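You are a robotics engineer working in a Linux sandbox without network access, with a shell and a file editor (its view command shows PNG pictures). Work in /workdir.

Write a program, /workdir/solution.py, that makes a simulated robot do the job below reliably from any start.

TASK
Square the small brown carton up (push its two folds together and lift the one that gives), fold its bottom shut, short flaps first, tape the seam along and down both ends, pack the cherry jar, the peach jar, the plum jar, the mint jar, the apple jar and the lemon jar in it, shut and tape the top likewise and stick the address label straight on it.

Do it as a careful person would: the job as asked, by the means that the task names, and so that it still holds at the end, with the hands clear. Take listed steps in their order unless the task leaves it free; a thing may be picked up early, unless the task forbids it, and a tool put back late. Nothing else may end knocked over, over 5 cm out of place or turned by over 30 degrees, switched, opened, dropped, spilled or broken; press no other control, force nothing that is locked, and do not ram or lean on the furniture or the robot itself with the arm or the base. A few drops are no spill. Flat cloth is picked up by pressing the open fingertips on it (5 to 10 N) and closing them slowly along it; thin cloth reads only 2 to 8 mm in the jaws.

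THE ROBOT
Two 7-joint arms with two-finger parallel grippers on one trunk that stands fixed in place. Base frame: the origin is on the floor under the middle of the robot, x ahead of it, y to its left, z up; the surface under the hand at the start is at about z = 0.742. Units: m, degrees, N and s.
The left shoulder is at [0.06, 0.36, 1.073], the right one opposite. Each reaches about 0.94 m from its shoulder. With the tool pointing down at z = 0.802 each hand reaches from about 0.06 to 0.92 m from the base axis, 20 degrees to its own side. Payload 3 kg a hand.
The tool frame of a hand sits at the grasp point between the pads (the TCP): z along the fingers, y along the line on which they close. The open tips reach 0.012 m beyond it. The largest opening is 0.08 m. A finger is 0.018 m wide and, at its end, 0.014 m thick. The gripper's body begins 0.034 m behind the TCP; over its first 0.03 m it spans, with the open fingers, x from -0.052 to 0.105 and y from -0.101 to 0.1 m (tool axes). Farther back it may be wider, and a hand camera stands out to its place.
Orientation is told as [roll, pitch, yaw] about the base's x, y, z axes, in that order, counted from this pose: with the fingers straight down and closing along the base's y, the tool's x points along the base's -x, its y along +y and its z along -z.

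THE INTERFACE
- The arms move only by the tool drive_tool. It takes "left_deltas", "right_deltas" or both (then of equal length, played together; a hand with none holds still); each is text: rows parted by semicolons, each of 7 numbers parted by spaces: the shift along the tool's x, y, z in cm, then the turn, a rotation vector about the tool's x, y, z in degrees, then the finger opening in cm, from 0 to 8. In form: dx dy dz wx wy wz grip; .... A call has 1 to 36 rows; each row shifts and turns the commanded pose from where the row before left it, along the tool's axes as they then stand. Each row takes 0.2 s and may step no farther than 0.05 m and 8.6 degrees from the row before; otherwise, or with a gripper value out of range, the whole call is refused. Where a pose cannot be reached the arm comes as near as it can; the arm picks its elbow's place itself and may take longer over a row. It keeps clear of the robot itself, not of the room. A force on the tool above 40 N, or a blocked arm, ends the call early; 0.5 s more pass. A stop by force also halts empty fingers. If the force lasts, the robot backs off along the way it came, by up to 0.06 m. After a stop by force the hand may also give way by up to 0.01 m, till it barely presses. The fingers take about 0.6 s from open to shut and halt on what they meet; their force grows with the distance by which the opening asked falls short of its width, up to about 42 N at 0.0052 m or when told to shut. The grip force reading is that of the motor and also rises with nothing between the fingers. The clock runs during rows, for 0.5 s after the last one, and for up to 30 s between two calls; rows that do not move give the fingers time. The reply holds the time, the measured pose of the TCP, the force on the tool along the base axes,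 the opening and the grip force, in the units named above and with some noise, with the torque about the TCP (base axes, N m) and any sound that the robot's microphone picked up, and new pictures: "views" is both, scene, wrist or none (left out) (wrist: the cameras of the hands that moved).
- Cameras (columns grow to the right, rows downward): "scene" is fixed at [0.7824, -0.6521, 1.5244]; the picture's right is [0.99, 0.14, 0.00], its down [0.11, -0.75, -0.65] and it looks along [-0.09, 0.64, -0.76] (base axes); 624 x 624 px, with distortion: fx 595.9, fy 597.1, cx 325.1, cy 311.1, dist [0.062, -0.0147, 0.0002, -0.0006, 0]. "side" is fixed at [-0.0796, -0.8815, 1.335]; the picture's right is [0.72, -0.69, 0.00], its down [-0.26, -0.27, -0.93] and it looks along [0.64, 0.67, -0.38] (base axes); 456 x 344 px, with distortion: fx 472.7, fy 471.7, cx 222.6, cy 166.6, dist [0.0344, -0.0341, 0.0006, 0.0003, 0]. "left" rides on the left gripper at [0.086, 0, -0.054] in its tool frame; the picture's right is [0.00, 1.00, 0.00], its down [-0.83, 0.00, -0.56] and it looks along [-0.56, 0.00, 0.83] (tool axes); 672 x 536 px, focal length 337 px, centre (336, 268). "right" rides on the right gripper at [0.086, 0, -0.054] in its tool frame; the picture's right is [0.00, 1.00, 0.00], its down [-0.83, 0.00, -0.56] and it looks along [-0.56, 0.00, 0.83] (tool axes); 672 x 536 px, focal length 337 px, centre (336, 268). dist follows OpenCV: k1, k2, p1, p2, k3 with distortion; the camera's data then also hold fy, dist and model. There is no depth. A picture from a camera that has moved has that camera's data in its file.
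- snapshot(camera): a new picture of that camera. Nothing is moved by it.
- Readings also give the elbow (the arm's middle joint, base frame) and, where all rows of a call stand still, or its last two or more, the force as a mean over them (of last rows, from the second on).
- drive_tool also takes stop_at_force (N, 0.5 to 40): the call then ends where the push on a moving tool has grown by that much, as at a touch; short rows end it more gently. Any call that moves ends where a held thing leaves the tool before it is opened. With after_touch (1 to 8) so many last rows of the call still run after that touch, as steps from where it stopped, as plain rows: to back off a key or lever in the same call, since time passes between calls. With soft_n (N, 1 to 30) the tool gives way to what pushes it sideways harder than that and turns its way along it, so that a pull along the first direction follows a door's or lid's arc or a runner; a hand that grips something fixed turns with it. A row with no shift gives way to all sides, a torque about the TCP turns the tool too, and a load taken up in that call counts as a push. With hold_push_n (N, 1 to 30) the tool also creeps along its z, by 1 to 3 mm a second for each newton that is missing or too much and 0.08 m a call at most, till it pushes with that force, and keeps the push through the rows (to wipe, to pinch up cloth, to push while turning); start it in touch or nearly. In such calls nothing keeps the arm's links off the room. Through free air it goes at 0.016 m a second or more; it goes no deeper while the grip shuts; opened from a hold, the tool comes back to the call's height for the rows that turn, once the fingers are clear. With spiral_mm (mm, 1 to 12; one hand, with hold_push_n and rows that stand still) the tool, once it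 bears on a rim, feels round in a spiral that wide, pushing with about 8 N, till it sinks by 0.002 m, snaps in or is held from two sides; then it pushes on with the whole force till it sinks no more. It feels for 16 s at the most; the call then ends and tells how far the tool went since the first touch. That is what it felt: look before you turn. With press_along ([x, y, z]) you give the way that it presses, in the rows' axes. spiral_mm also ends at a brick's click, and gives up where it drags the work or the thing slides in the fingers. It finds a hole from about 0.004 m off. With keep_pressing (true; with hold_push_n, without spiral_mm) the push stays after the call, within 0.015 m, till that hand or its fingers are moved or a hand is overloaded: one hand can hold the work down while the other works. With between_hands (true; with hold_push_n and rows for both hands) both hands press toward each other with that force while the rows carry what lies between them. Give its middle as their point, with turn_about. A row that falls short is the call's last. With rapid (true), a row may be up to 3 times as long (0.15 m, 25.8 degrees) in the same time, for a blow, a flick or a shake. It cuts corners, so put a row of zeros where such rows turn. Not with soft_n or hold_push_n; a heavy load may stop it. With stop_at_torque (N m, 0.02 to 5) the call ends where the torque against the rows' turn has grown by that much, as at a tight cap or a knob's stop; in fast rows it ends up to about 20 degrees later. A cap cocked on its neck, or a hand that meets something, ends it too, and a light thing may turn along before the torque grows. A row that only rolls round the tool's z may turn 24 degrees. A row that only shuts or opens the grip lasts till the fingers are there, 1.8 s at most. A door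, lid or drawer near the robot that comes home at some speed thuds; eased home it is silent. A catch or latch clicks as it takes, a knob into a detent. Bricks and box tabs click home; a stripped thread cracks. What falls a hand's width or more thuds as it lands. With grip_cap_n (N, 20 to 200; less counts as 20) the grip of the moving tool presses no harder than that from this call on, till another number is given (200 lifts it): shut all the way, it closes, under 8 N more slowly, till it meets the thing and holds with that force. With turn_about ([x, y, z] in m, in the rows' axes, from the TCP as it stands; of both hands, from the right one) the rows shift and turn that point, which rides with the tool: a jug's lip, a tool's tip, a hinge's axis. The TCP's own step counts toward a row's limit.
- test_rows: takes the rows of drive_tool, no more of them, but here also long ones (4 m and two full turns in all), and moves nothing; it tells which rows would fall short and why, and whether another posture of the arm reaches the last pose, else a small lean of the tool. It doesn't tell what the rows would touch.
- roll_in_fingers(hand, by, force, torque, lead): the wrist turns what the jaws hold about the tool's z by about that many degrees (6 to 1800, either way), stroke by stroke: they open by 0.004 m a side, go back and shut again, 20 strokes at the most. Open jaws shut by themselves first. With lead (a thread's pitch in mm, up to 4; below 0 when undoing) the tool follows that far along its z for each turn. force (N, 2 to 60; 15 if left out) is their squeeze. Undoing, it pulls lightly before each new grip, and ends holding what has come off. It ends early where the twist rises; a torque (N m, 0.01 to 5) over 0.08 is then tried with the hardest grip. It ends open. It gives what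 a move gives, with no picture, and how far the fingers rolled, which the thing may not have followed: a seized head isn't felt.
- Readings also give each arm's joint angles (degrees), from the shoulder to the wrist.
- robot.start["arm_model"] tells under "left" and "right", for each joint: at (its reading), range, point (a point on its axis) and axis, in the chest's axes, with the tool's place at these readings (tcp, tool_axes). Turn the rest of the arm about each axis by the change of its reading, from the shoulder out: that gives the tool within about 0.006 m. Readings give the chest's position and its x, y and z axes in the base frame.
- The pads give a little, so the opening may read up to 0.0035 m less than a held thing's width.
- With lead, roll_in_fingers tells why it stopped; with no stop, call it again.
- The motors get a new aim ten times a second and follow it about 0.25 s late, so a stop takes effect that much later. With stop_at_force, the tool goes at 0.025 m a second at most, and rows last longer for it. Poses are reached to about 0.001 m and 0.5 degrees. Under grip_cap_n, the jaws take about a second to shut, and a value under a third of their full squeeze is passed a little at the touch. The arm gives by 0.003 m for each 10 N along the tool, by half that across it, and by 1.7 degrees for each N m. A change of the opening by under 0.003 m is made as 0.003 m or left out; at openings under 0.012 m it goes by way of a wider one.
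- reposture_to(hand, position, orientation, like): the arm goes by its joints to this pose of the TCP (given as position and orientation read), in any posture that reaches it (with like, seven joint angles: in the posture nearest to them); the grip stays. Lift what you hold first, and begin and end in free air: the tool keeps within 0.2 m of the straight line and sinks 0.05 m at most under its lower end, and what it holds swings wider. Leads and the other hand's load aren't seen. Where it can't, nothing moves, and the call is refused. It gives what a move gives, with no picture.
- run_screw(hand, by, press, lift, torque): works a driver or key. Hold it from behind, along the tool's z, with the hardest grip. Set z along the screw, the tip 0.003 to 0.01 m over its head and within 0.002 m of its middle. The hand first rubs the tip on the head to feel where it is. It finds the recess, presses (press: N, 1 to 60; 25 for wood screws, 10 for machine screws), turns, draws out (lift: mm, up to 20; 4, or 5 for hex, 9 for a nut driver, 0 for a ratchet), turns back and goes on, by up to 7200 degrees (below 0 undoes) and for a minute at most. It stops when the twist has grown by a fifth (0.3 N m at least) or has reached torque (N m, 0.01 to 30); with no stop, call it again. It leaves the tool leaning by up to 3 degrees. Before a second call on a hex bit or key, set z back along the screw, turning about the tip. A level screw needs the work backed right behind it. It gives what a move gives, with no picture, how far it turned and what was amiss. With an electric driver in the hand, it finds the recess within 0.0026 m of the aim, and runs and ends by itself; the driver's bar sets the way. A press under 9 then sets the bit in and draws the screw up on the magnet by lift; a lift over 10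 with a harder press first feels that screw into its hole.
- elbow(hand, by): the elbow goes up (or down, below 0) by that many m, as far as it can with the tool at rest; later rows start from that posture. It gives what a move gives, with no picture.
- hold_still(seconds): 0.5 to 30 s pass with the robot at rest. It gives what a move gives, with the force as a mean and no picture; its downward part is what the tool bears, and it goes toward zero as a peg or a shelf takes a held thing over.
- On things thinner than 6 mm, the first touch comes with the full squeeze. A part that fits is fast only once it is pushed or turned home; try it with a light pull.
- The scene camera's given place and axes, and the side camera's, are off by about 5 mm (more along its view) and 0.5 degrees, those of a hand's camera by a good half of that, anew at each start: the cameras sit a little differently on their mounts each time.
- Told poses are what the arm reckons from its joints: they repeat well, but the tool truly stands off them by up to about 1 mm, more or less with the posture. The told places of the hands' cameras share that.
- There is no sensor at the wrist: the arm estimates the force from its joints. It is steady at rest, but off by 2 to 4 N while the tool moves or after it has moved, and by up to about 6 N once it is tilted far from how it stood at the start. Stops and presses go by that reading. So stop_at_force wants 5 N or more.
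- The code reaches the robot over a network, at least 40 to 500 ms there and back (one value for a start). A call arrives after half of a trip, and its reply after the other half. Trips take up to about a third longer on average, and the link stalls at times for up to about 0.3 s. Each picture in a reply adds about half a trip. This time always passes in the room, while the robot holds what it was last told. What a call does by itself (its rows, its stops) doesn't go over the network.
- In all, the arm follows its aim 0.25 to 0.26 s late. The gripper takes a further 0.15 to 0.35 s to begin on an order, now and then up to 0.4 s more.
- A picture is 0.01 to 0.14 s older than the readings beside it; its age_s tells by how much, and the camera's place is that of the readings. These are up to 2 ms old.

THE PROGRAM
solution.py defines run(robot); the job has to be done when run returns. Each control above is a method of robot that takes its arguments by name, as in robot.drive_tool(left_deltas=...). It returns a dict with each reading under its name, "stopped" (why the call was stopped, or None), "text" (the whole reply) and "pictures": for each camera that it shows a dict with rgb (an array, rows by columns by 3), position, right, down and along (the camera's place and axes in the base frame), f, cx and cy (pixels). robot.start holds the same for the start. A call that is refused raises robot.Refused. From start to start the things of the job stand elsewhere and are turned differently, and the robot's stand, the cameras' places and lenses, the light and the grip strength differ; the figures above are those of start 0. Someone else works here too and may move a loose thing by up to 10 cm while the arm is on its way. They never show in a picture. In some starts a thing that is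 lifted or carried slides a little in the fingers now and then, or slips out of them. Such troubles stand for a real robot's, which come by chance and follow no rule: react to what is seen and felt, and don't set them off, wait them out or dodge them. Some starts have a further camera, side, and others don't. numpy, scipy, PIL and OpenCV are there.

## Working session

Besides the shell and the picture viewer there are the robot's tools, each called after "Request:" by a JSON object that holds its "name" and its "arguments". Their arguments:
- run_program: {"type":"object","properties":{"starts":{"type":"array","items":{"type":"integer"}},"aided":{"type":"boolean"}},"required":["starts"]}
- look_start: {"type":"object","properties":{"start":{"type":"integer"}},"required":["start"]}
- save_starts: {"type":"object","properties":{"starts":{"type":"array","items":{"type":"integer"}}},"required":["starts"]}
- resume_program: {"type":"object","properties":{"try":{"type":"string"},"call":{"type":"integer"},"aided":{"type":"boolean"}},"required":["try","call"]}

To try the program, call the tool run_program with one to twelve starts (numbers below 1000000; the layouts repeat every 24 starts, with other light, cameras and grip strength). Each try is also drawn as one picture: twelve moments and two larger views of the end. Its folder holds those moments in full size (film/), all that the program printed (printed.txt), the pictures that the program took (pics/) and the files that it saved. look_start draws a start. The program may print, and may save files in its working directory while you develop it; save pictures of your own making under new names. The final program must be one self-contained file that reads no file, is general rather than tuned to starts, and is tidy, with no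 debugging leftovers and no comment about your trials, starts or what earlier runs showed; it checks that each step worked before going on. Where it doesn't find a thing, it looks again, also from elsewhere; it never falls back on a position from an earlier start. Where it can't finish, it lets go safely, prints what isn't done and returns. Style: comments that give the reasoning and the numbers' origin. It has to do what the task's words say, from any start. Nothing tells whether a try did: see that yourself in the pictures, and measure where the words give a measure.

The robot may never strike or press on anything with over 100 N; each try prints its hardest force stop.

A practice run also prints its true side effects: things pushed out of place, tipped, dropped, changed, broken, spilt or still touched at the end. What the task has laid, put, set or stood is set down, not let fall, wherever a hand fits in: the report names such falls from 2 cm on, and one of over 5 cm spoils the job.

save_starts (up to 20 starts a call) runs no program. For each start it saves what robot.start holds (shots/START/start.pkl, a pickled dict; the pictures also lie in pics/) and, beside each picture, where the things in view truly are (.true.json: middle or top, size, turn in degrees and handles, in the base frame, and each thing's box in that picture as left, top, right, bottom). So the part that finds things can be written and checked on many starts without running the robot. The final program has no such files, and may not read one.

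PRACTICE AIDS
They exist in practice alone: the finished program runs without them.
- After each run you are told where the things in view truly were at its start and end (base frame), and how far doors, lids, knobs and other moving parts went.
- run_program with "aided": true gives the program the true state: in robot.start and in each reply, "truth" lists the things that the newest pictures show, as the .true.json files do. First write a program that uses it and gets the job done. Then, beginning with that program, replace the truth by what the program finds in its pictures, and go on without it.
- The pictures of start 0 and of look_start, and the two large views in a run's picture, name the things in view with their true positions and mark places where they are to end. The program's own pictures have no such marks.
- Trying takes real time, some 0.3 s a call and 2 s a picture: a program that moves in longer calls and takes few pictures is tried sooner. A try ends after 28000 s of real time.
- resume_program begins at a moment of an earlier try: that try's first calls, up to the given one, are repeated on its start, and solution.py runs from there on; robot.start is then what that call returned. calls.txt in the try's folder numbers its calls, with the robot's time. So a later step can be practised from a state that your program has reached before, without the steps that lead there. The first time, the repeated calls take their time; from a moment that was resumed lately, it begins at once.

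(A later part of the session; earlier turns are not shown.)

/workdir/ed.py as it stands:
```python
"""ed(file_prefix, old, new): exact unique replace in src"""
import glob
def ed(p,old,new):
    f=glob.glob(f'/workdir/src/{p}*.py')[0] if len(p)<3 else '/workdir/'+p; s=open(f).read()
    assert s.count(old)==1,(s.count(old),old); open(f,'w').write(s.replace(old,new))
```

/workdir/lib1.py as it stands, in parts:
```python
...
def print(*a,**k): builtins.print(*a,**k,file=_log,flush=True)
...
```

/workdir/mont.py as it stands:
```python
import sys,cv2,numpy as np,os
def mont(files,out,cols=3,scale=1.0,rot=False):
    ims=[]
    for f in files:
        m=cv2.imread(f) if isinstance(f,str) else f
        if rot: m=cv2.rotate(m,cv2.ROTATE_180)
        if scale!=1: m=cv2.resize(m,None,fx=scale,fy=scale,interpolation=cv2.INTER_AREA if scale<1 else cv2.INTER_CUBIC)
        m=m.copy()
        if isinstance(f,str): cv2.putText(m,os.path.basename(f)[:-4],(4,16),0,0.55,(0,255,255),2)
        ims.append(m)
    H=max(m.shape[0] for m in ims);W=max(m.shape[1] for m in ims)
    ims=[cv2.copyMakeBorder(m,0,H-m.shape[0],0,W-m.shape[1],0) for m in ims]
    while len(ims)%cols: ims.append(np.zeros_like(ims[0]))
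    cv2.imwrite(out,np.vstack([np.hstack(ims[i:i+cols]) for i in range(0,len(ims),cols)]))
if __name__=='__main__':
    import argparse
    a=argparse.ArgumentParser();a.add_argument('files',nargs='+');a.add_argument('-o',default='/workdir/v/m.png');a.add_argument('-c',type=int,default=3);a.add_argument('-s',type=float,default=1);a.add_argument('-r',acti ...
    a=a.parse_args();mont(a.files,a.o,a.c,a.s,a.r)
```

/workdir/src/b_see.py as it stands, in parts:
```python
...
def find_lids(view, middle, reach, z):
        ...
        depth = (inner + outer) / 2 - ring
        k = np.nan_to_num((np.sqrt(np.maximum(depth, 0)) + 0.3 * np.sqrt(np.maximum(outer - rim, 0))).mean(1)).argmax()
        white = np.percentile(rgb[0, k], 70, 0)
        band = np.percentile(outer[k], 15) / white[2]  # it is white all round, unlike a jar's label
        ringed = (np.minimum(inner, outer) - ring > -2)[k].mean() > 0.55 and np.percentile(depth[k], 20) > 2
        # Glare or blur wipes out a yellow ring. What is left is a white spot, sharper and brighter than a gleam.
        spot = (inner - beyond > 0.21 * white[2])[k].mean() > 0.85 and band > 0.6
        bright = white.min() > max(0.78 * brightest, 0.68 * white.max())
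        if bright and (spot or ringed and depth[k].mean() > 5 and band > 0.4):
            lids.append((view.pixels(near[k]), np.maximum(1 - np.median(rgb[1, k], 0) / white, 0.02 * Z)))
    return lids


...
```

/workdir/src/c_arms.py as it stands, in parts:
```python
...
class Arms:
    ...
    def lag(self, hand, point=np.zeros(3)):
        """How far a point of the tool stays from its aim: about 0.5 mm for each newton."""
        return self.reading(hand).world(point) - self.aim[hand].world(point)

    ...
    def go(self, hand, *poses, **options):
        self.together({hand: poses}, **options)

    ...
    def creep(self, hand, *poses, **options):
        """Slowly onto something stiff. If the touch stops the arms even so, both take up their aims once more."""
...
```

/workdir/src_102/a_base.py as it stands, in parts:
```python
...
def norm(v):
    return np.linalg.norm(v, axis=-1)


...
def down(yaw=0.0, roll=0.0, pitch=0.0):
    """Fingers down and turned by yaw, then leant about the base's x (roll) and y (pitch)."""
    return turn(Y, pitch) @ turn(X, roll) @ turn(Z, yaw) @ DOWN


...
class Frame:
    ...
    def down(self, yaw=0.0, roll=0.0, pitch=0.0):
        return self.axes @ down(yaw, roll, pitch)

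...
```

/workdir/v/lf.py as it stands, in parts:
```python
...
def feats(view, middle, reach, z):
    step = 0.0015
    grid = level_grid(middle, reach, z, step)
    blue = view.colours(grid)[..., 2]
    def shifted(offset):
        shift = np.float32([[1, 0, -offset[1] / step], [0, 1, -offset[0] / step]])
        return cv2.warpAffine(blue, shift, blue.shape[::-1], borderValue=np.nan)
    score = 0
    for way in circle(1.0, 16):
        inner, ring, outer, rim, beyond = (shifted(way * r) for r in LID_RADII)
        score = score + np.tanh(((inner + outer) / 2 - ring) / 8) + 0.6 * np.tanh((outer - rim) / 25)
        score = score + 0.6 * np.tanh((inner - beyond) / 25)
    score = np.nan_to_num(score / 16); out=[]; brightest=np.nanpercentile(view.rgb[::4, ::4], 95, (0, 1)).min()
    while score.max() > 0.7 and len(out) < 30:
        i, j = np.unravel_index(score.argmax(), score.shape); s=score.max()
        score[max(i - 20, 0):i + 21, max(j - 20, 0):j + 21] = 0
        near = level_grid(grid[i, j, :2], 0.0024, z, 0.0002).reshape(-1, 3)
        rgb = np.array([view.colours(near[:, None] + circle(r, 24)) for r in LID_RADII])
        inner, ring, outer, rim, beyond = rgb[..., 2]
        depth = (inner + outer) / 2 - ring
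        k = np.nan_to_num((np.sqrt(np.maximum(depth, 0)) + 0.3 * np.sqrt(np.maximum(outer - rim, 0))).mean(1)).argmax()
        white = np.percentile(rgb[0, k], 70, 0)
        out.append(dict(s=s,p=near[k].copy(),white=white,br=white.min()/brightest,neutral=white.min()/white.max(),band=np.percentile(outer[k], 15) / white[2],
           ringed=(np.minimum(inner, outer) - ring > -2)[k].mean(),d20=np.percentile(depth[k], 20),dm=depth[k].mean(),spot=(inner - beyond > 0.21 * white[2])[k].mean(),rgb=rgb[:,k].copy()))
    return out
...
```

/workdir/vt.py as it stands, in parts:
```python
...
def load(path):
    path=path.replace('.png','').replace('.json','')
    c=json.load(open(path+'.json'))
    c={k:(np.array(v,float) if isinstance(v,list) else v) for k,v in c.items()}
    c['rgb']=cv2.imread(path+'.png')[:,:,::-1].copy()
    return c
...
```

```bash
cd /workdir && cat > v/x.py <<'E'
import pickle,numpy as np
D=pickle.load(open('v/lids0.pkl','rb'))+pickle.load(open('v/lids1.pkl','rb'))
D=[f for f in D if f['s']>0.8]
T=[f for f in D if f['d']<0.008]; F=[f for f in D if f['d']>0.014]
def old(f):
    ringed=f['ringed']>0.55 and f['d20']>2
    spot=f['spot']>0.85 and f['band']>0.6
    return f['br']>0.78 and f['neutral']>0.68 and (spot or ringed and f['dm']>5 and f['band']>0.4)
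def p(f): print(f['run'][-3:],f['n'],f['kind'],f['name'][:3],'d%.0f'%(f['d']*1000),' '.join('%s %.2f'%(a,f[a]) for a in 's br neutral band ringed d20 dm spot'.split()))
print(len(T),len(F),sum(map(old,T)),sum(map(old,F)))
print('false, highest s'); 
for f in sorted(F,key=lambda f:-f['s'])[:14]: p(f)
print('false, best ring'); 
for f in sorted([f for f in F if f['ringed']>0.75],key=lambda f:-f['d20'])[:14]: p(f)
R=[f for f in T if not old(f)]
print('rejected true',len(R))
for f in sorted(R,key=lambda f:-f['s'])[:45]: p(f)
E
python3 - < v/x.py
```

```text
1718 3513 1639 0
false, highest s
163 4 sur plu d143 s 1.47 br 0.80 neutral 0.87 band 0.26 ringed 0.58 d20 1.74 dm 25.35 spot 0.83
170 309 near min d49 s 1.47 br 0.63 neutral 0.88 band 0.42 ringed 0.12 d20 3.57 dm 18.10 spot 0.88
155 4 sur plu d152 s 1.42 br 0.61 neutral 0.73 band 0.22 ringed 0.71 d20 1.30 dm 21.47 spot 0.88
179 4 sur plu d156 s 1.40 br 0.78 neutral 0.80 band 0.26 ringed 0.58 d20 0.46 dm 17.31 spot 0.96
174 394 box app d15 s 1.39 br 1.05 neutral 0.77 band 0.11 ringed 0.42 d20 5.63 dm 12.97 spot 0.58
161 4 sur plu d186 s 1.38 br 0.80 neutral 0.85 band 0.26 ringed 0.46 d20 -2.74 dm 23.02 spot 0.83
168 96 near app d164 s 1.38 br 1.07 neutral 0.79 band 0.24 ringed 0.21 d20 2.67 dm 9.96 spot 0.79
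182 91 near plu d79 s 1.38 br 0.92 neutral 0.82 band 0.15 ringed 0.46 d20 -3.66 dm 13.14 spot 0.83
158 98 near plu d81 s 1.37 br 0.95 neutral 0.79 band 0.08 ringed 0.54 d20 -18.22 dm 25.01 spot 0.96
166 80 near lem d87 s 1.37 br 0.97 neutral 0.87 band 0.10 ringed 0.12 d20 -6.14 dm 19.43 spot 0.92
162 94 near min d78 s 1.36 br 0.64 neutral 0.87 band 0.10 ringed 0.58 d20 5.52 dm 26.58 spot 0.88
168 379 near lem d76 s 1.36 br 0.84 neutral 0.88 band 0.15 ringed 0.25 d20 1.92 dm 15.42 spot 0.79
177 4 sur plu d164 s 1.36 br 0.79 neutral 0.92 band 0.27 ringed 0.42 d20 -2.63 dm 17.14 spot 0.96
186 4 sur plu d167 s 1.36 br 0.72 neutral 0.77 band 0.24 ringed 0.67 d20 -2.46 dm 25.70 spot 0.88
false, best ring
169 10 sur plu d194 s 0.91 br 0.29 neutral 0.99 band 0.07 ringed 0.88 d20 13.26 dm 16.99 spot 0.96
182 325 near plu d151 s 1.26 br 0.29 neutral 0.89 band 0.06 ringed 0.92 d20 10.86 dm 18.08 spot 0.92
165 49 near pea d97 s 0.99 br 0.33 neutral 0.32 band 0.10 ringed 0.83 d20 8.95 dm 21.43 spot 0.79
174 26 near pea d150 s 1.09 br 0.46 neutral 0.36 band 0.07 ringed 0.79 d20 7.93 dm 19.39 spot 0.79
162 10 sur che d94 s 1.12 br 0.38 neutral 0.33 band 0.22 ringed 0.83 d20 7.86 dm 21.80 spot 0.79
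163 10 sur plu d113 s 1.02 br 0.36 neutral 0.77 band 0.06 ringed 0.92 d20 6.91 dm 17.92 spot 0.62
170 10 sur che d122 s 0.85 br 0.28 neutral 0.28 band 0.37 ringed 0.79 d20 3.83 dm 11.42 spot 0.79
185 68 near plu d118 s 1.04 br 0.43 neutral 0.31 band 0.12 ringed 0.79 d20 3.68 dm 16.72 spot 0.75
179 10 sur plu d137 s 0.81 br 0.27 neutral 0.87 band 0.15 ringed 0.83 d20 3.65 dm 11.33 spot 0.50
169 10 sur pea d105 s 0.82 br 0.32 neutral 0.29 band 0.22 ringed 0.92 d20 3.15 dm 9.93 spot 0.75
176 61 near pea d74 s 0.97 br 0.33 neutral 0.36 band 0.13 ringed 0.88 d20 2.81 dm 12.85 spot 0.71
151 4 sur plu d101 s 1.04 br 0.35 neutral 0.33 band 0.09 ringed 0.79 d20 2.78 dm 15.39 spot 0.75
167 10 sur che d122 s 1.04 br 0.46 neutral 0.32 band 0.15 ringed 0.79 d20 2.31 dm 12.37 spot 0.71
162 94 near plu d126 s 0.94 br 0.38 neutral 0.51 band 0.20 ringed 0.79 d20 2.22 dm 8.00 spot 0.42
rejected true 79
170 49 near plu d3 s 2.11 br 1.07 neutral 0.92 band 0.59 ringed 0.46 d20 16.36 dm 41.04 spot 1.00
170 64 near plu d3 s 2.10 br 1.09 neutral 0.93 band 0.56 ringed 0.50 d20 17.92 dm 38.52 spot 1.00
181 373 box plu d4 s 2.08 br 0.68 neutral 0.79 band 0.41 ringed 0.88 d20 29.23 dm 41.78 spot 0.96
175 11 sur lem d1 s 1.93 br 1.18 neutral 0.99 band 0.35 ringed 1.00 d20 54.61 dm 66.04 spot 0.83
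175 77 near lem d2 s 1.84 br 1.21 neutral 1.00 band 0.33 ringed 1.00 d20 52.69 dm 64.50 spot 0.79
175 65 near lem d1 s 1.83 br 1.28 neutral 0.99 band 0.31 ringed 0.96 d20 53.01 dm 60.18 spot 0.79
175 57 near lem d2 s 1.83 br 1.02 neutral 0.99 band 0.36 ringed 1.00 d20 55.73 dm 68.22 spot 0.79
175 69 near lem d1 s 1.83 br 1.29 neutral 0.99 band 0.32 ringed 0.96 d20 53.47 dm 59.29 spot 0.79
175 73 near lem d2 s 1.83 br 1.28 neutral 0.99 band 0.32 ringed 1.00 d20 50.97 dm 59.06 spot 0.79
175 61 near lem d1 s 1.83 br 1.26 neutral 0.99 band 0.30 ringed 0.96 d20 52.11 dm 63.73 spot 0.79
175 53 near lem d1 s 1.78 br 0.99 neutral 0.99 band 0.31 ringed 1.00 d20 66.04 dm 89.07 spot 0.79
151 79 near lem d2 s 1.72 br 0.96 neutral 0.96 band 0.31 ringed 1.00 d20 86.17 dm 114.87 spot 0.79
181 369 box plu d4 s 1.72 br 0.72 neutral 0.80 band 0.38 ringed 0.92 d20 23.40 dm 42.45 spot 1.00
181 365 box plu d5 s 1.71 br 0.70 neutral 0.81 band 0.51 ringed 0.96 d20 39.68 dm 52.93 spot 1.00
160 335 near app d2 s 1.67 br 0.90 neutral 0.96 band 0.36 ringed 0.96 d20 120.30 dm 135.87 spot 1.00
175 49 near lem d1 s 1.66 br 0.96 neutral 0.99 band 0.23 ringed 1.00 d20 63.72 dm 101.51 spot 0.75
186 396 box app d3 s 1.50 br 1.33 neutral 0.88 band 0.69 ringed 0.75 d20 -1.71 dm 103.24 spot 0.71
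182 394 box app d3 s 1.47 br 1.32 neutral 0.99 band 0.69 ringed 0.79 d20 1.66 dm 76.89 spot 0.62
151 433 box app d4 s 1.44 br 1.26 neutral 1.00 band 0.74 ringed 0.75 d20 1.92 dm 95.31 spot 0.71
179 414 box app d3 s 1.44 br 1.36 neutral 0.93 band 0.66 ringed 0.75 d20 -0.57 dm 94.16 spot 0.67
180 386 box app d2 s 1.42 br 1.34 neutral 0.94 band 0.67 ringed 0.75 d20 -1.58 dm 97.72 spot 0.67
153 395 box app d4 s 1.39 br 1.31 neutral 0.98 band 0.64 ringed 0.79 d20 1.39 dm 92.59 spot 0.75
155 426 box app d2 s 1.37 br 1.23 neutral 1.00 band 0.76 ringed 0.67 d20 -1.31 dm 55.79 spot 0.62
178 394 box app d2 s 1.35 br 1.30 neutral 0.95 band 0.69 ringed 0.75 d20 -0.92 dm 79.51 spot 0.67
184 399 box app d2 s 1.35 br 1.35 neutral 0.89 band 0.69 ringed 0.75 d20 -0.68 dm 88.55 spot 0.67
165 397 box app d1 s 1.35 br 1.30 neutral 0.97 band 0.73 ringed 0.83 d20 1.78 dm 76.88 spot 0.58
147 401 box app d4 s 1.33 br 1.36 neutral 0.93 band 0.65 ringed 0.71 d20 -1.59 dm 54.64 spot 0.67
172 404 box app d3 s 1.32 br 1.22 neutral 0.96 band 0.69 ringed 0.71 d20 -1.94 dm 96.78 spot 0.67
172 115 near lem d7 s 1.32 br 1.43 neutral 0.98 band 0.37 ringed 0.29 d20 -4.71 dm 7.69 spot 0.96
183 429 box app d3 s 1.32 br 1.34 neutral 0.92 band 0.70 ringed 0.83 d20 0.56 dm 74.51 spot 0.58
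169 381 box app d4 s 1.32 br 1.30 neutral 0.99 band 0.73 ringed 0.62 d20 -0.98 dm 64.70 spot 0.58
177 390 box app d4 s 1.31 br 1.33 neutral 0.96 band 0.68 ringed 0.67 d20 -1.86 dm 87.87 spot 0.67
176 397 box app d2 s 1.31 br 1.16 neutral 0.93 band 0.74 ringed 0.71 d20 -1.33 dm 66.63 spot 0.58
171 398 box app d4 s 1.31 br 1.35 neutral 0.97 band 0.65 ringed 0.75 d20 -1.19 dm 74.13 spot 0.62
153 394 box plu d4 s 1.31 br 1.20 neutral 0.98 band 0.72 ringed 0.79 d20 0.08 dm 53.29 spot 0.62
173 427 box plu d3 s 1.31 br 1.29 neutral 0.98 band 0.68 ringed 0.75 d20 -0.20 dm 71.12 spot 0.58
185 401 box app d4 s 1.30 br 1.35 neutral 0.91 band 0.67 ringed 0.67 d20 0.29 dm 44.16 spot 0.67
161 386 box app d4 s 1.30 br 1.20 neutral 0.96 band 0.70 ringed 0.71 d20 -0.64 dm 68.08 spot 0.58
172 403 box plu d4 s 1.29 br 1.16 neutral 0.97 band 0.76 ringed 0.71 d20 0.66 dm 47.87 spot 0.62
162 395 box app d3 s 1.28 br 1.29 neutral 0.88 band 0.69 ringed 0.67 d20 -1.20 dm 64.74 spot 0.67
158 387 box app d4 s 1.28 br 1.38 neutral 0.92 band 0.66 ringed 0.67 d20 -2.05 dm 101.93 spot 0.67
170 358 box app d4 s 1.27 br 1.32 neutral 0.96 band 0.69 ringed 0.79 d20 -1.09 dm 76.41 spot 0.62
173 428 box app d6 s 1.27 br 1.25 neutral 1.00 band 0.62 ringed 0.67 d20 -1.27 dm 90.20 spot 0.67
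163 408 box plu d5 s 1.26 br 1.26 neutral 0.95 band 0.67 ringed 0.79 d20 0.04 dm 71.16 spot 0.58
164 377 box app d3 s 1.26 br 1.34 neutral 0.97 band 0.68 ringed 0.67 d20 -2.01 dm 76.56 spot 0.62
```

```bash
cd /workdir && cat > v/x.py <<'E'
import pickle,numpy as np,collections
D=pickle.load(open('v/lids0.pkl','rb'))+pickle.load(open('v/lids1.pkl','rb'))
B=collections.defaultdict(dict)
for f in D:
    if f['kind']=='box' and f['d']<0.008:
        if f['s']>B[f['run']].get(f['name'],{'s':0})['s']: B[f['run']][f['name']]=f
for r in sorted(B):
    w=min(B[r].values(),key=lambda f:f['s']); print(r[-3:],len(B[r]),'worst %s s %.2f br %.2f band %.2f'%(w['name'],w['s'],w['br'],w['band']),' dimmest %.2f'%min(f['br'] for f in B[r].values()))
# near looks: true ones that neither rule accepts
def old(f):
    ringed=f['ringed']>0.55 and f['d20']>2
    spot=f['spot']>0.85 and f['band']>0.6
    return f['s']>0.8 and f['br']>0.78 and f['neutral']>0.68 and (spot or ringed and f['dm']>5 and f['band']>0.4)
def p(f): print(f['run'][-3:],f['n'],f['kind'],f['name'][:3],'d%.0f'%(f['d']*1000),' '.join('%s %.2f'%(a,f[a]) for a in 's br neutral band ringed d20 dm spot'.split()),'range %.2f'%np.linalg.norm(f['cam']-f['p']))
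for f in D:
    if f['kind']!='box' and f['d']<0.008 and not old(f) and f['s']<1.6: p(f)
E
python3 - < v/x.py
```

```text
147 6 worst plum s 1.80 br 1.26 band 0.62  dimmest 1.26
151 6 worst lemon s 2.11 br 1.26 band 0.88  dimmest 0.93
153 6 worst apple s 2.02 br 1.29 band 0.64  dimmest 1.16
155 6 worst lemon s 1.95 br 1.23 band 0.88  dimmest 1.03
157 6 worst apple s 1.90 br 1.29 band 0.64  dimmest 1.18
158 6 worst lemon s 2.06 br 1.41 band 0.78  dimmest 1.23
159 6 worst lemon s 1.99 br 1.17 band 0.76  dimmest 0.97
160 6 worst plum s 2.04 br 1.05 band 0.48  dimmest 1.05
161 6 worst lemon s 2.00 br 1.22 band 0.84  dimmest 1.07
162 6 worst mint s 1.91 br 1.11 band 0.62  dimmest 1.03
163 6 worst apple s 1.81 br 1.30 band 0.58  dimmest 1.21
156 6 worst mint s 2.03 br 1.10 band 0.65  dimmest 1.00
164 6 worst mint s 2.03 br 1.31 band 0.72  dimmest 1.26
165 6 worst plum s 1.81 br 1.25 band 0.63  dimmest 1.15
167 6 worst peach s 2.17 br 1.37 band 0.74  dimmest 1.19
168 6 worst plum s 1.78 br 1.05 band 0.51  dimmest 1.05
169 6 worst apple s 2.09 br 1.27 band 0.67  dimmest 1.16
170 6 worst cherry s 2.17 br 1.32 band 0.76  dimmest 1.14
171 6 worst plum s 1.88 br 1.21 band 0.65  dimmest 1.21
172 6 worst mint s 1.92 br 1.18 band 0.69  dimmest 1.12
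173 6 worst apple s 1.56 br 1.32 band 0.48  dimmest 1.19
174 6 worst plum s 1.92 br 0.99 band 0.50  dimmest 0.99
176 6 worst plum s 1.81 br 0.91 band 0.44  dimmest 0.91
177 6 worst plum s 1.88 br 1.25 band 0.69  dimmest 1.25
178 6 worst plum s 2.10 br 1.05 band 0.52  dimmest 1.05
179 6 worst apple s 2.08 br 1.28 band 0.63  dimmest 1.17
180 6 worst mint s 2.06 br 1.31 band 0.74  dimmest 1.25
181 6 worst plum s 2.08 br 0.68 band 0.41  dimmest 0.68
182 6 worst plum s 1.97 br 1.01 band 0.49  dimmest 1.01
183 6 worst cherry s 1.96 br 1.30 band 0.78  dimmest 1.20
184 6 worst apple s 1.94 br 1.19 band 0.76  dimmest 1.19
185 6 worst plum s 1.88 br 1.22 band 0.59  dimmest 1.22
186 6 worst plum s 1.59 br 0.95 band 0.43  dimmest 0.95
147 109 near min d7 s 1.18 br 1.33 neutral 0.94 band 0.15 ringed 0.25 d20 -4.68 dm 11.51 spot 0.88 range 0.54
158 82 near lem d8 s 1.19 br 1.45 neutral 0.96 band 0.28 ringed 0.21 d20 -4.79 dm 13.34 spot 0.88 range 0.54
158 97 near lem d6 s 1.15 br 1.45 neutral 0.96 band 0.54 ringed 0.42 d20 -7.11 dm 10.20 spot 0.96 range 0.54
177 51 near che d6 s 0.93 br 1.11 neutral 0.97 band 0.19 ringed 0.58 d20 -68.89 dm 21.07 spot 0.75 range 0.13
179 315 near pea d7 s 1.07 br 1.20 neutral 0.97 band 0.24 ringed 0.42 d20 -37.00 dm 20.06 spot 0.88 range 0.19
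181 5 sur app d6 s 1.26 br 1.27 neutral 0.96 band 0.32 ringed 0.58 d20 -58.93 dm 13.92 spot 0.92 range 0.33
181 316 near app d6 s 1.11 br 1.01 neutral 0.96 band 0.24 ringed 0.42 d20 -11.59 dm 6.54 spot 0.75 range 0.14
183 378 near che d6 s 1.22 br 1.03 neutral 0.90 band 0.74 ringed 0.96 d20 0.48 dm 33.02 spot 0.50 range 0.50
161 80 near lem d6 s 1.11 br 1.16 neutral 1.00 band 0.77 ringed 0.46 d20 -1.28 dm 10.19 spot 0.75 range 0.53
168 111 near app d8 s 1.17 br 1.64 neutral 0.96 band 0.23 ringed 0.29 d20 -18.82 dm 6.27 spot 1.00 range 0.52
172 115 near lem d7 s 1.32 br 1.43 neutral 0.98 band 0.37 ringed 0.29 d20 -4.71 dm 7.69 spot 0.96 range 0.57
176 94 near lem d6 s 1.02 br 1.35 neutral 0.97 band 0.24 ringed 0.08 d20 -4.22 dm 5.95 spot 0.88 range 0.55
184 81 near app d5 s 1.18 br 1.31 neutral 0.94 band 0.23 ringed 0.67 d20 -19.25 dm 34.10 spot 0.83 range 0.17
```

```bash
cd /workdir && python3 - <<'E'
from ed import ed
ed('b','''        i, j = np.unravel_index(score.argmax(), score.shape)
        score[max(i - 20, 0)''','''        i, j = np.unravel_index(score.argmax(), score.shape)
        sure = score[i, j] > 1.6  # of 2.2; print, gleams and corners stay under 1.5
        score[max(i - 20, 0)''')
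ed('b','''        if bright and (spot or ringed and depth[k].mean() > 5 and band > 0.4):''','''        if sure or bright and (spot or ringed and depth[k].mean() > 5 and band > 0.4):''')
E
./L 105_start183 | tail -32 | cut -c1-260; ls runs/105_start183 runs/105_start183/film; grep -n -i -E "slip|slid|drop|side effect" runs/105_start183/*.txt | head
```

```text
459 fold_shut:1491  |l 0.584,0.052,0.851 lag -0.6,-1.2,6.2 F 0,-1,14 g79.5/0 q-9,34,43,122,78,5,-122 
460 fold_shut:1495  |r 0.648,0.035,0.854 lag -1.8,1.1,3.1 F -0,-2,7 g80.0/1 q-4,71,51,63,-10,79,-115 
461 fold_shut:1496  |r 0.649,0.036,0.851 lag -1.1,1.0,9.9 F -4,-4,21 g79.8/0 q-1,72,50,58,-10,83,-114 
462 fold_shut:1498  |l 0.538,0.159,0.933 lag -1.5,-0.5,1.6 F 0,1,1 g79.8/0 q-22,5,43,141,78,26,-117 
463 side_views:1105  |l 0.572,0.146,0.985 lag -0.7,0.7,0.8 F 0,-2,2 g79.8/0 q-11,8,34,123,-6,50,-40 
  LOC find_box:1094 top_outline 0.6231 0.0268 23.3 [87.6 90.   0. ] share 0.98
      TRUTH box 0.6225 0.0285 0.7890 psi 22.8 age 4 ctn [0.653, -0.042, 0.789] y-157.0 t90 lebo 90 lewa 89 bawa 91 leto 90 rito 90 frto 90 bato 90
    TRUTH box 0.6225 0.0285 0.7890 psi 22.8 age 5 ctn [0.653, -0.042, 0.789] y-157.0 t90 lebo 90 lewa 89 bawa 91 leto 90 rito 90 frto 90 bato 90
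    cherr 0.634,0.002,0.773 peach 0.615,0.053,0.773 plum  0.652,0.093,0.777 mint  0.675,0.033,0.777 apple 0.598,-0.039,0.777 lemon 0.574,0.021,0.777 addre 0.760,-0.345,0.817 y-90.0 t0 red t 0.715,0.369,0.771 y13.0 t0
== STEP 10 tape the top (call 466, t 798)
467 grip_gun:1527 RP |l 0.762,0.328,0.981 lag -0.1,-0.2,-0.5 F -2,-1,0 g79.8/0 q2,32,0,86,-0,62,-75 
469 grip_gun:1527 RP |l 0.760,0.380,0.981 lag 0.1,0.6,0.4 F -1,-3,1 g79.8/0 q-8,32,8,87,-5,62,-166 
  LOC find_gun:1514 gun_outline 0.7141 0.3669 12.6 [0.011] share 0.82
471 grip_gun:1531  |l 0.762,0.378,0.840 lag -1.0,-0.0,0.0 F -1,0,1 g79.8/0 q-3,39,2,104,-12,21,-159 
  LOC find_gun:1514 gun_outline 0.7147 0.3671 12.6 [0.011] share 1.00
473 grip_gun:1535  |l 0.763,0.379,0.780 lag -0.5,0.5,0.5 F -2,-2,0 g49.6/0 q-3,46,1,101,-14,16,-157 
474 grip_gun:1536  |l 0.763,0.378,0.767 lag -0.4,-0.1,0.6 F -2,-2,1 g49.6/0 q-3,48,1,100,-14,15,-157 
475 grip_gun:1537  |l 0.763,0.378,0.760 lag -0.8,0.2,0.1 F -1,-2,2 g49.6/0 q-3,49,1,100,-14,15,-157 
476 grip_gun:1538  |l 0.763,0.379,0.760 lag -0.6,0.5,0.0 F -1,-2,2 g22.0/28 q-3,49,1,100,-14,15,-157 
  HUB [294 284 282 276 270 264 254 394 240 244]
478 carry_gun:1556  |l 0.764,0.377,0.783 lag 0.3,-0.9,2.8 F -0,-2,1 g25.5/0 q-3,46,1,101,-14,16,-157 K0 ROL 0.1,-0.3,3.8 T0.09 
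479 carry_gun:1557  |l 0.763,0.378,0.959 lag -0.4,0.2,-0.6 F -1,-0,-3 g22.0/28 q-6,27,5,104,-10,34,-162 K0 ROL 0.1,1.0,-1.8 T0.30 
480 carry_gun:1558 RP |l 0.620,0.277,1.101 lag -0.3,0.0,0.5 F 1,-2,-2 g22.0/28 q10,14,-2,93,-0,91,-160 
481 bring_gun:1569  |l 0.449,0.027,1.079 lag -0.4,0.4,-0.3 F 2,2,-2 g22.0/28 q22,-18,13,149,124,39,-137 K0 ROL 1.3,1.8,0.0 T-0.07 
  HUB [240 244 242 236 228 210 316 170 280 128]
483 put_gun_back:1578  |l 0.620,0.278,1.100 lag 0.3,0.9,-0.1 F -0,-2,-3 g22.0/28 q10,15,-1,92,-0,92,-160 K0 ROL -0.5,0.2,-1.6 T-0.19 
484 put_gun_back:1579 RP |l 0.763,0.378,0.959 lag 0.0,-0.3,-0.7 F -1,-0,-2 g22.0/28 q-14,27,14,103,-16,35,-158 
485 put_gun_back:1580  |l 0.764,0.378,0.784 lag 0.5,-0.1,4.5 F -3,-1,5 g22.0/28 q-9,46,7,101,-25,17,-150 K0 ROL 0.1,-0.7,7.1 T-0.43 
486 put_gun_back:1581  |l 0.766,0.378,0.784 lag 2.1,0.0,24.5 F -1,-1,-0 g22.0/28 q-9,46,6,101,-26,17,-149 K0 ROL 1.8,-0.5,27.9 T0.18 STOP stopped in row 4 (left hand): the force on the tool passed its limit at 40 N (the readings a
== TROUBLE stopped in row 4 (left hand): the force on the tool passed its limit at 40 N (the readings are from after the  ['tape:1684', 'carry_gun:1559', 'bring_gun:1572', 'put_gun_back:1581', 'go:608', 'together:632', 'note:605']
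    TRUTH box 0.6230 0.0285 0.7890 psi 22.7 age 26 ctn [0.654, -0.042, 0.789] y-157.0 t90 lewa 89 bawa 91 leto 90 rito 90 frto 89 bato 89
    cherr 0.634,0.002,0.773 peach 0.615,0.053,0.773 plum  0.652,0.093,0.777 mint  0.676,0.033,0.777 apple 0.598,-0.039,0.777 lemon 0.574,0.021,0.777 addre 0.760,-0.345,0.817 y-90.0 t0 red t 0.717,0.367,0.771 y13.0 t0
runs/105_start183:
calls.txt
ck0.pkl
ck1.pkl
ck10.pkl
ck2.pkl
ck3.pkl
ck4.pkl
ck5.pkl
ck6.pkl
ck7.pkl
ck8.pkl
ck9.pkl
film
film.png
hist.pkl
log.txt
pics
printed.txt
solution.py

runs/105_start183/film:
00_0s.png
01_45s.png
02_122s.png
03_182s.png
04_211s.png
05_328s.png
06_385s.png
07_494s.png
08_574s.png
09_708s.png
10_799s.png
11_835s.png
```

```bash
cd /workdir && cat > v/x.py <<'E'
from vdev import *
import os
fs=sorted(glob.glob('runs/105_start183/pics/*.png'))[-8:]; print(fs)
ims=[cv2.imread(f) for f in fs if 'left' in f][-2:]+[cv2.imread('runs/105_start183/film/11_835s.png'),cv2.imread([f for f in fs if 'scene' in f][-1])]
mont(ims,'v/m.png',cols=2,scale=0.9,rot=False)
E
OMP_NUM_THREADS=1 timeout 200 python3 - < v/x.py; tail -12 runs/105_start183/calls.txt | cut -c1-200
```

```text
['runs/105_start183/pics/509_scene.png', 'runs/105_start183/pics/510_scene.png', 'runs/105_start183/pics/512_left.png', 'runs/105_start183/pics/514_left.png', 'runs/105_start183/pics/516_left.png', 'runs/105_start183/pics/521_left.png', 'runs/105_start183/pics/526_left.png', 'runs/105_start183/pics/531_scene.png']
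476 815.0 s drive_tool
477 815.0 s snapshot
478 816.1 s drive_tool
479 817.9 s drive_tool
480 820.0 s reposture_to
481 823.8 s drive_tool
482 823.9 s snapshot
483 827.9 s drive_tool
484 830.0 s reposture_to
485 833.0 s drive_tool
486 834.4 s drive_tool
487 834.5 s snapshot
```

View /workdir/v/m.png

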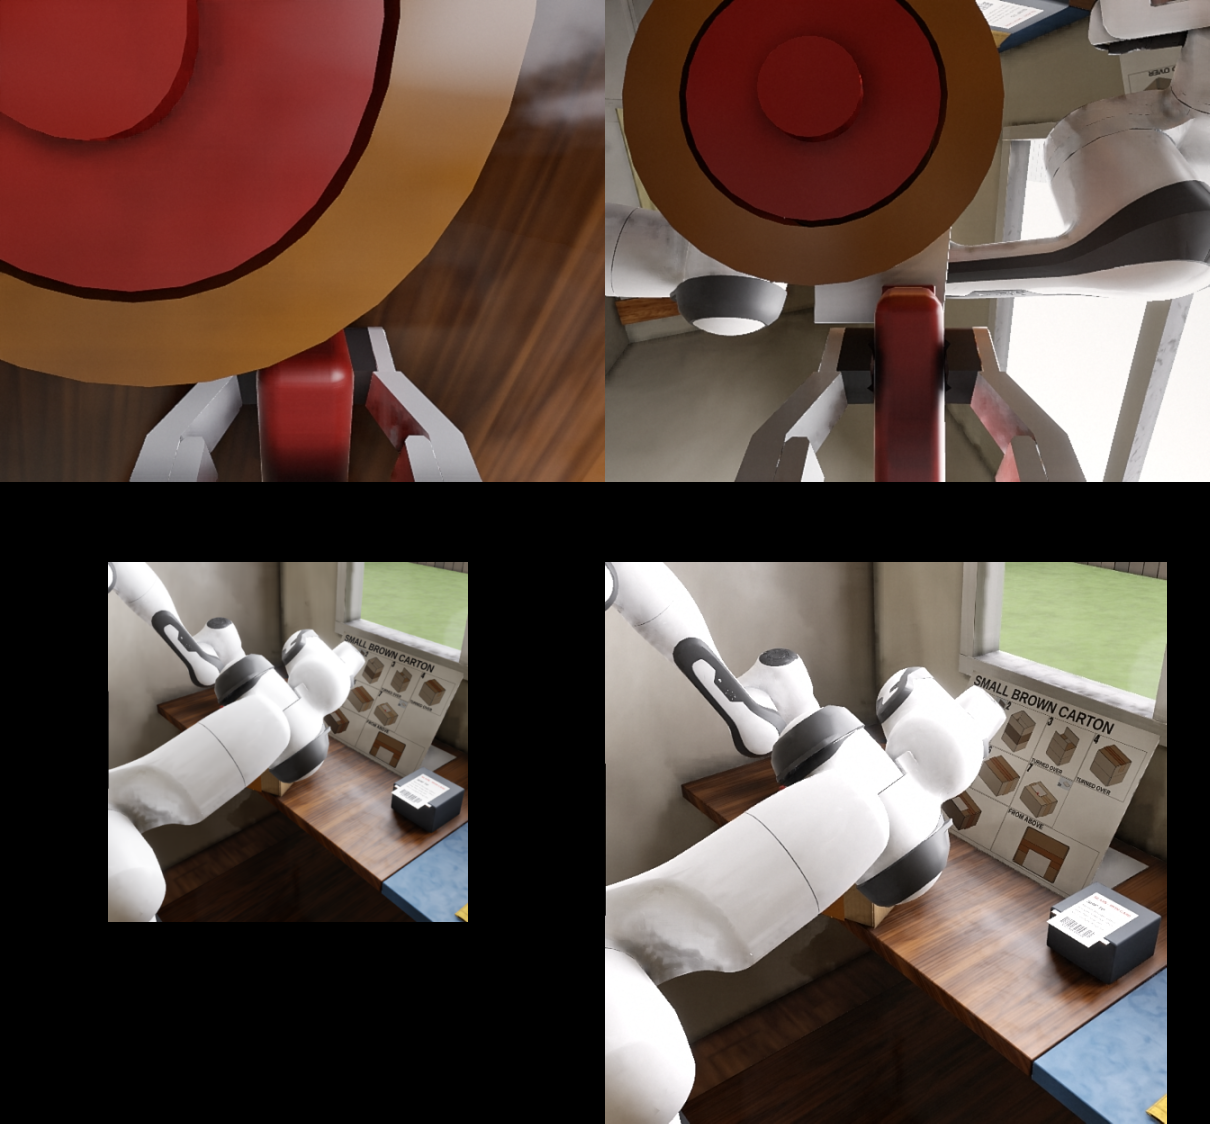

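```bash
cd /workdir && python3 - <<'E'
from ed import ed
ed('f','''        """It comes down from high up, because its nose may hang low."""''','''        """It comes down from high up, because its nose may hang low, and by feel, because it may have slid down."""''')
ed('f','''        arms.go("left", home + 0.02 * Z, step=0.015)
        arms.go("left", home, step=0.006, wait=2)
''','''        arms.go("left", home + 0.042 * Z, step=0.015, wait=2)  # the fingers reach that far down the handle's sides
        for h in np.linspace(0.036, 0, 7):
            if arms.lag("left")[2] < 0.003:
                arms.creep("left", home + h * Z)
''')
E
awk 'length>120' src/*.py; ./mk 11 105_start183:10; cat fk
```

```text
('105_start183', 10) resume call 466
#!/bin/bash
# fk ARGS: fake.py on all layouts in two processes -> /tmp/f.txt
python3 fake.py "$@" 0 1 2 3 4 5 6 7 8 9 10 11 > /tmp/f1.txt 2>&1 & python3 fake.py "$@" 12 13 14 15 16 17 18 19 20 21 22 23 > /tmp/f2.txt 2>&1; wait; cat /tmp/f1.txt /tmp/f2.txt > /tmp/f.txt
```

Request:
{"name": "resume_program", "arguments": {"try": "105_start183", "call": 466, "aided": true}}

```text
start 183: the program ran to its end; ended at 916 s after 65 calls; force stops 0; side effects: gift carton back top is still touched; gift carton front top is still touched; picture: runs/106_start183/film.png
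truly, at the start (base frame, m): small brown carton middle [0.716, 0.075, 0.744], turned -98.0 degrees; cherry jar middle [0.644, 0.244, 0.77], turned -100.0 degrees; small brown carton inside top [0.677, 0.08, 0.82], turned -98.0 degrees; peach jar middle [0.715, 0.25, 0.77], turned -105.0 degrees; plum jar middle [0.807, 0.245, 0.77], turned -125.0 degrees; mint jar middle [0.658, -0.206, 0.77], turned 28.0 degrees; apple jar middle [0.616, -0.326, 0.77], turned 69.0 degrees; lemon jar middle [0.793, -0.223, 0.77], turned -15.0 degrees; address label middle [0.76, -0.345, 0.817], turned -90.0 degrees; small brown carton left bottom flap middle [0.642, 0.116, 0.75], turned to 0.0 degrees (shut 90.0, open 0.0); small brown carton right bottom flap middle [0.611, -0.092, 0.746], turned to -0.0 degrees (shut 90.0, open 0.0); small brown carton left wall middle [0.721, 0.104, 0.75], turned to 2.0 degrees (shut 90.0, open 0.0); small brown carton right wall middle [0.691, -0.104, 0.746], turned to 2.0 degrees (shut 90.0, open 0.0); small brown carton front bottom flap middle [0.633, 0.087, 0.744], turned to 0.0 degrees (shut 90.0, open 0.0); small brown carton back bottom flap middle [0.612, -0.062, 0.753], turned to 0.0 degrees (shut 90.0, open 0.0); small brown carton back wall middle [0.695, -0.074, 0.753], turned to 178.0 degrees (shut 90.0, open 0.0)
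truly, at the end (base frame, m): small brown carton middle [0.654, -0.042, 0.789], turned -157.0 degrees; cherry jar middle [0.635, 0.002, 0.773], turned -79.0 degrees; small brown carton inside top [0.624, 0.029, 0.75], turned -157.0 degrees; peach jar middle [0.615, 0.053, 0.773], turned -123.0 degrees; plum jar middle [0.652, 0.093, 0.777], turned -56.0 degrees; mint jar middle [0.676, 0.033, 0.777], turned 22.0 degrees; lemon jar middle [0.574, 0.021, 0.777], turned 119.0 degrees; address label middle [0.76, -0.345, 0.817], turned -90.0 degrees; small brown carton left top flap middle [0.687, 0.055, 0.831], turned to 90.0 degrees (shut 90.0, open 0.0); small brown carton front top flap middle [0.639, -0.007, 0.835], turned to 90.3 degrees (shut 90.0, open 0.0); small brown carton back top flap middle [0.608, 0.064, 0.835], turned to 90.3 degrees (shut 90.0, open 0.0); small brown carton left wall middle [0.722, 0.07, 0.789], turned to 89.3 degrees (shut 90.0, open 0.0); small brown carton back wall middle [0.593, 0.099, 0.789], turned to 90.7 degrees (shut 90.0, open 0.0); small brown carton left bottom flap middle [0.687, 0.055, 0.747], turned to 89.7 degrees (shut 90.0, open 0.0); small brown carton front bottom flap middle [0.639, -0.007, 0.744], turned to 90.0 degrees (shut 90.0, open 0.0); small brown carton back bottom flap middle [0.608, 0.064, 0.744], turned to 90.0 degrees (shut 90.0, open 0.0)
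truly, parts that move: small brown carton left bottom flap turns from 90 (shut) to 0 (open) degrees: 0 at the start, 0 to 109.4 on the way, 89.7 at the end; small brown carton right bottom flap turns from 90 (shut) to 0 (open) degrees: -0 at the start, -0 to 109.3 on the way, 89.7 at the end; small brown carton left wall turns from 90 (shut) to 0 (open) degrees: 2 at the start, 2 to 135 on the way, 89.3 at the end; small brown carton right wall turns from 90 (shut) to 0 (open) degrees: 2 at the start, 2 to 135 on the way, 89.3 at the end; small brown carton front bottom flap turns from 90 (shut) to 0 (open) degrees: 0 at the start, -147.1 to 90.3 on the way, 90 at the end; small brown carton back bottom flap turns from 90 (shut) to 0 (open) degrees: 0 at the start, -150.9 to 90.3 on the way, 90 at the end; small brown carton back wall turns from 90 (shut) to 0 (open) degrees: 178 at the start, 45 to 178 on the way, 90.7 at the end; small brown carton left top flap turns from 90 (shut) to 0 (open) degrees: 0 at the start, -1.1 to 103 on the way, 90 at the end
```

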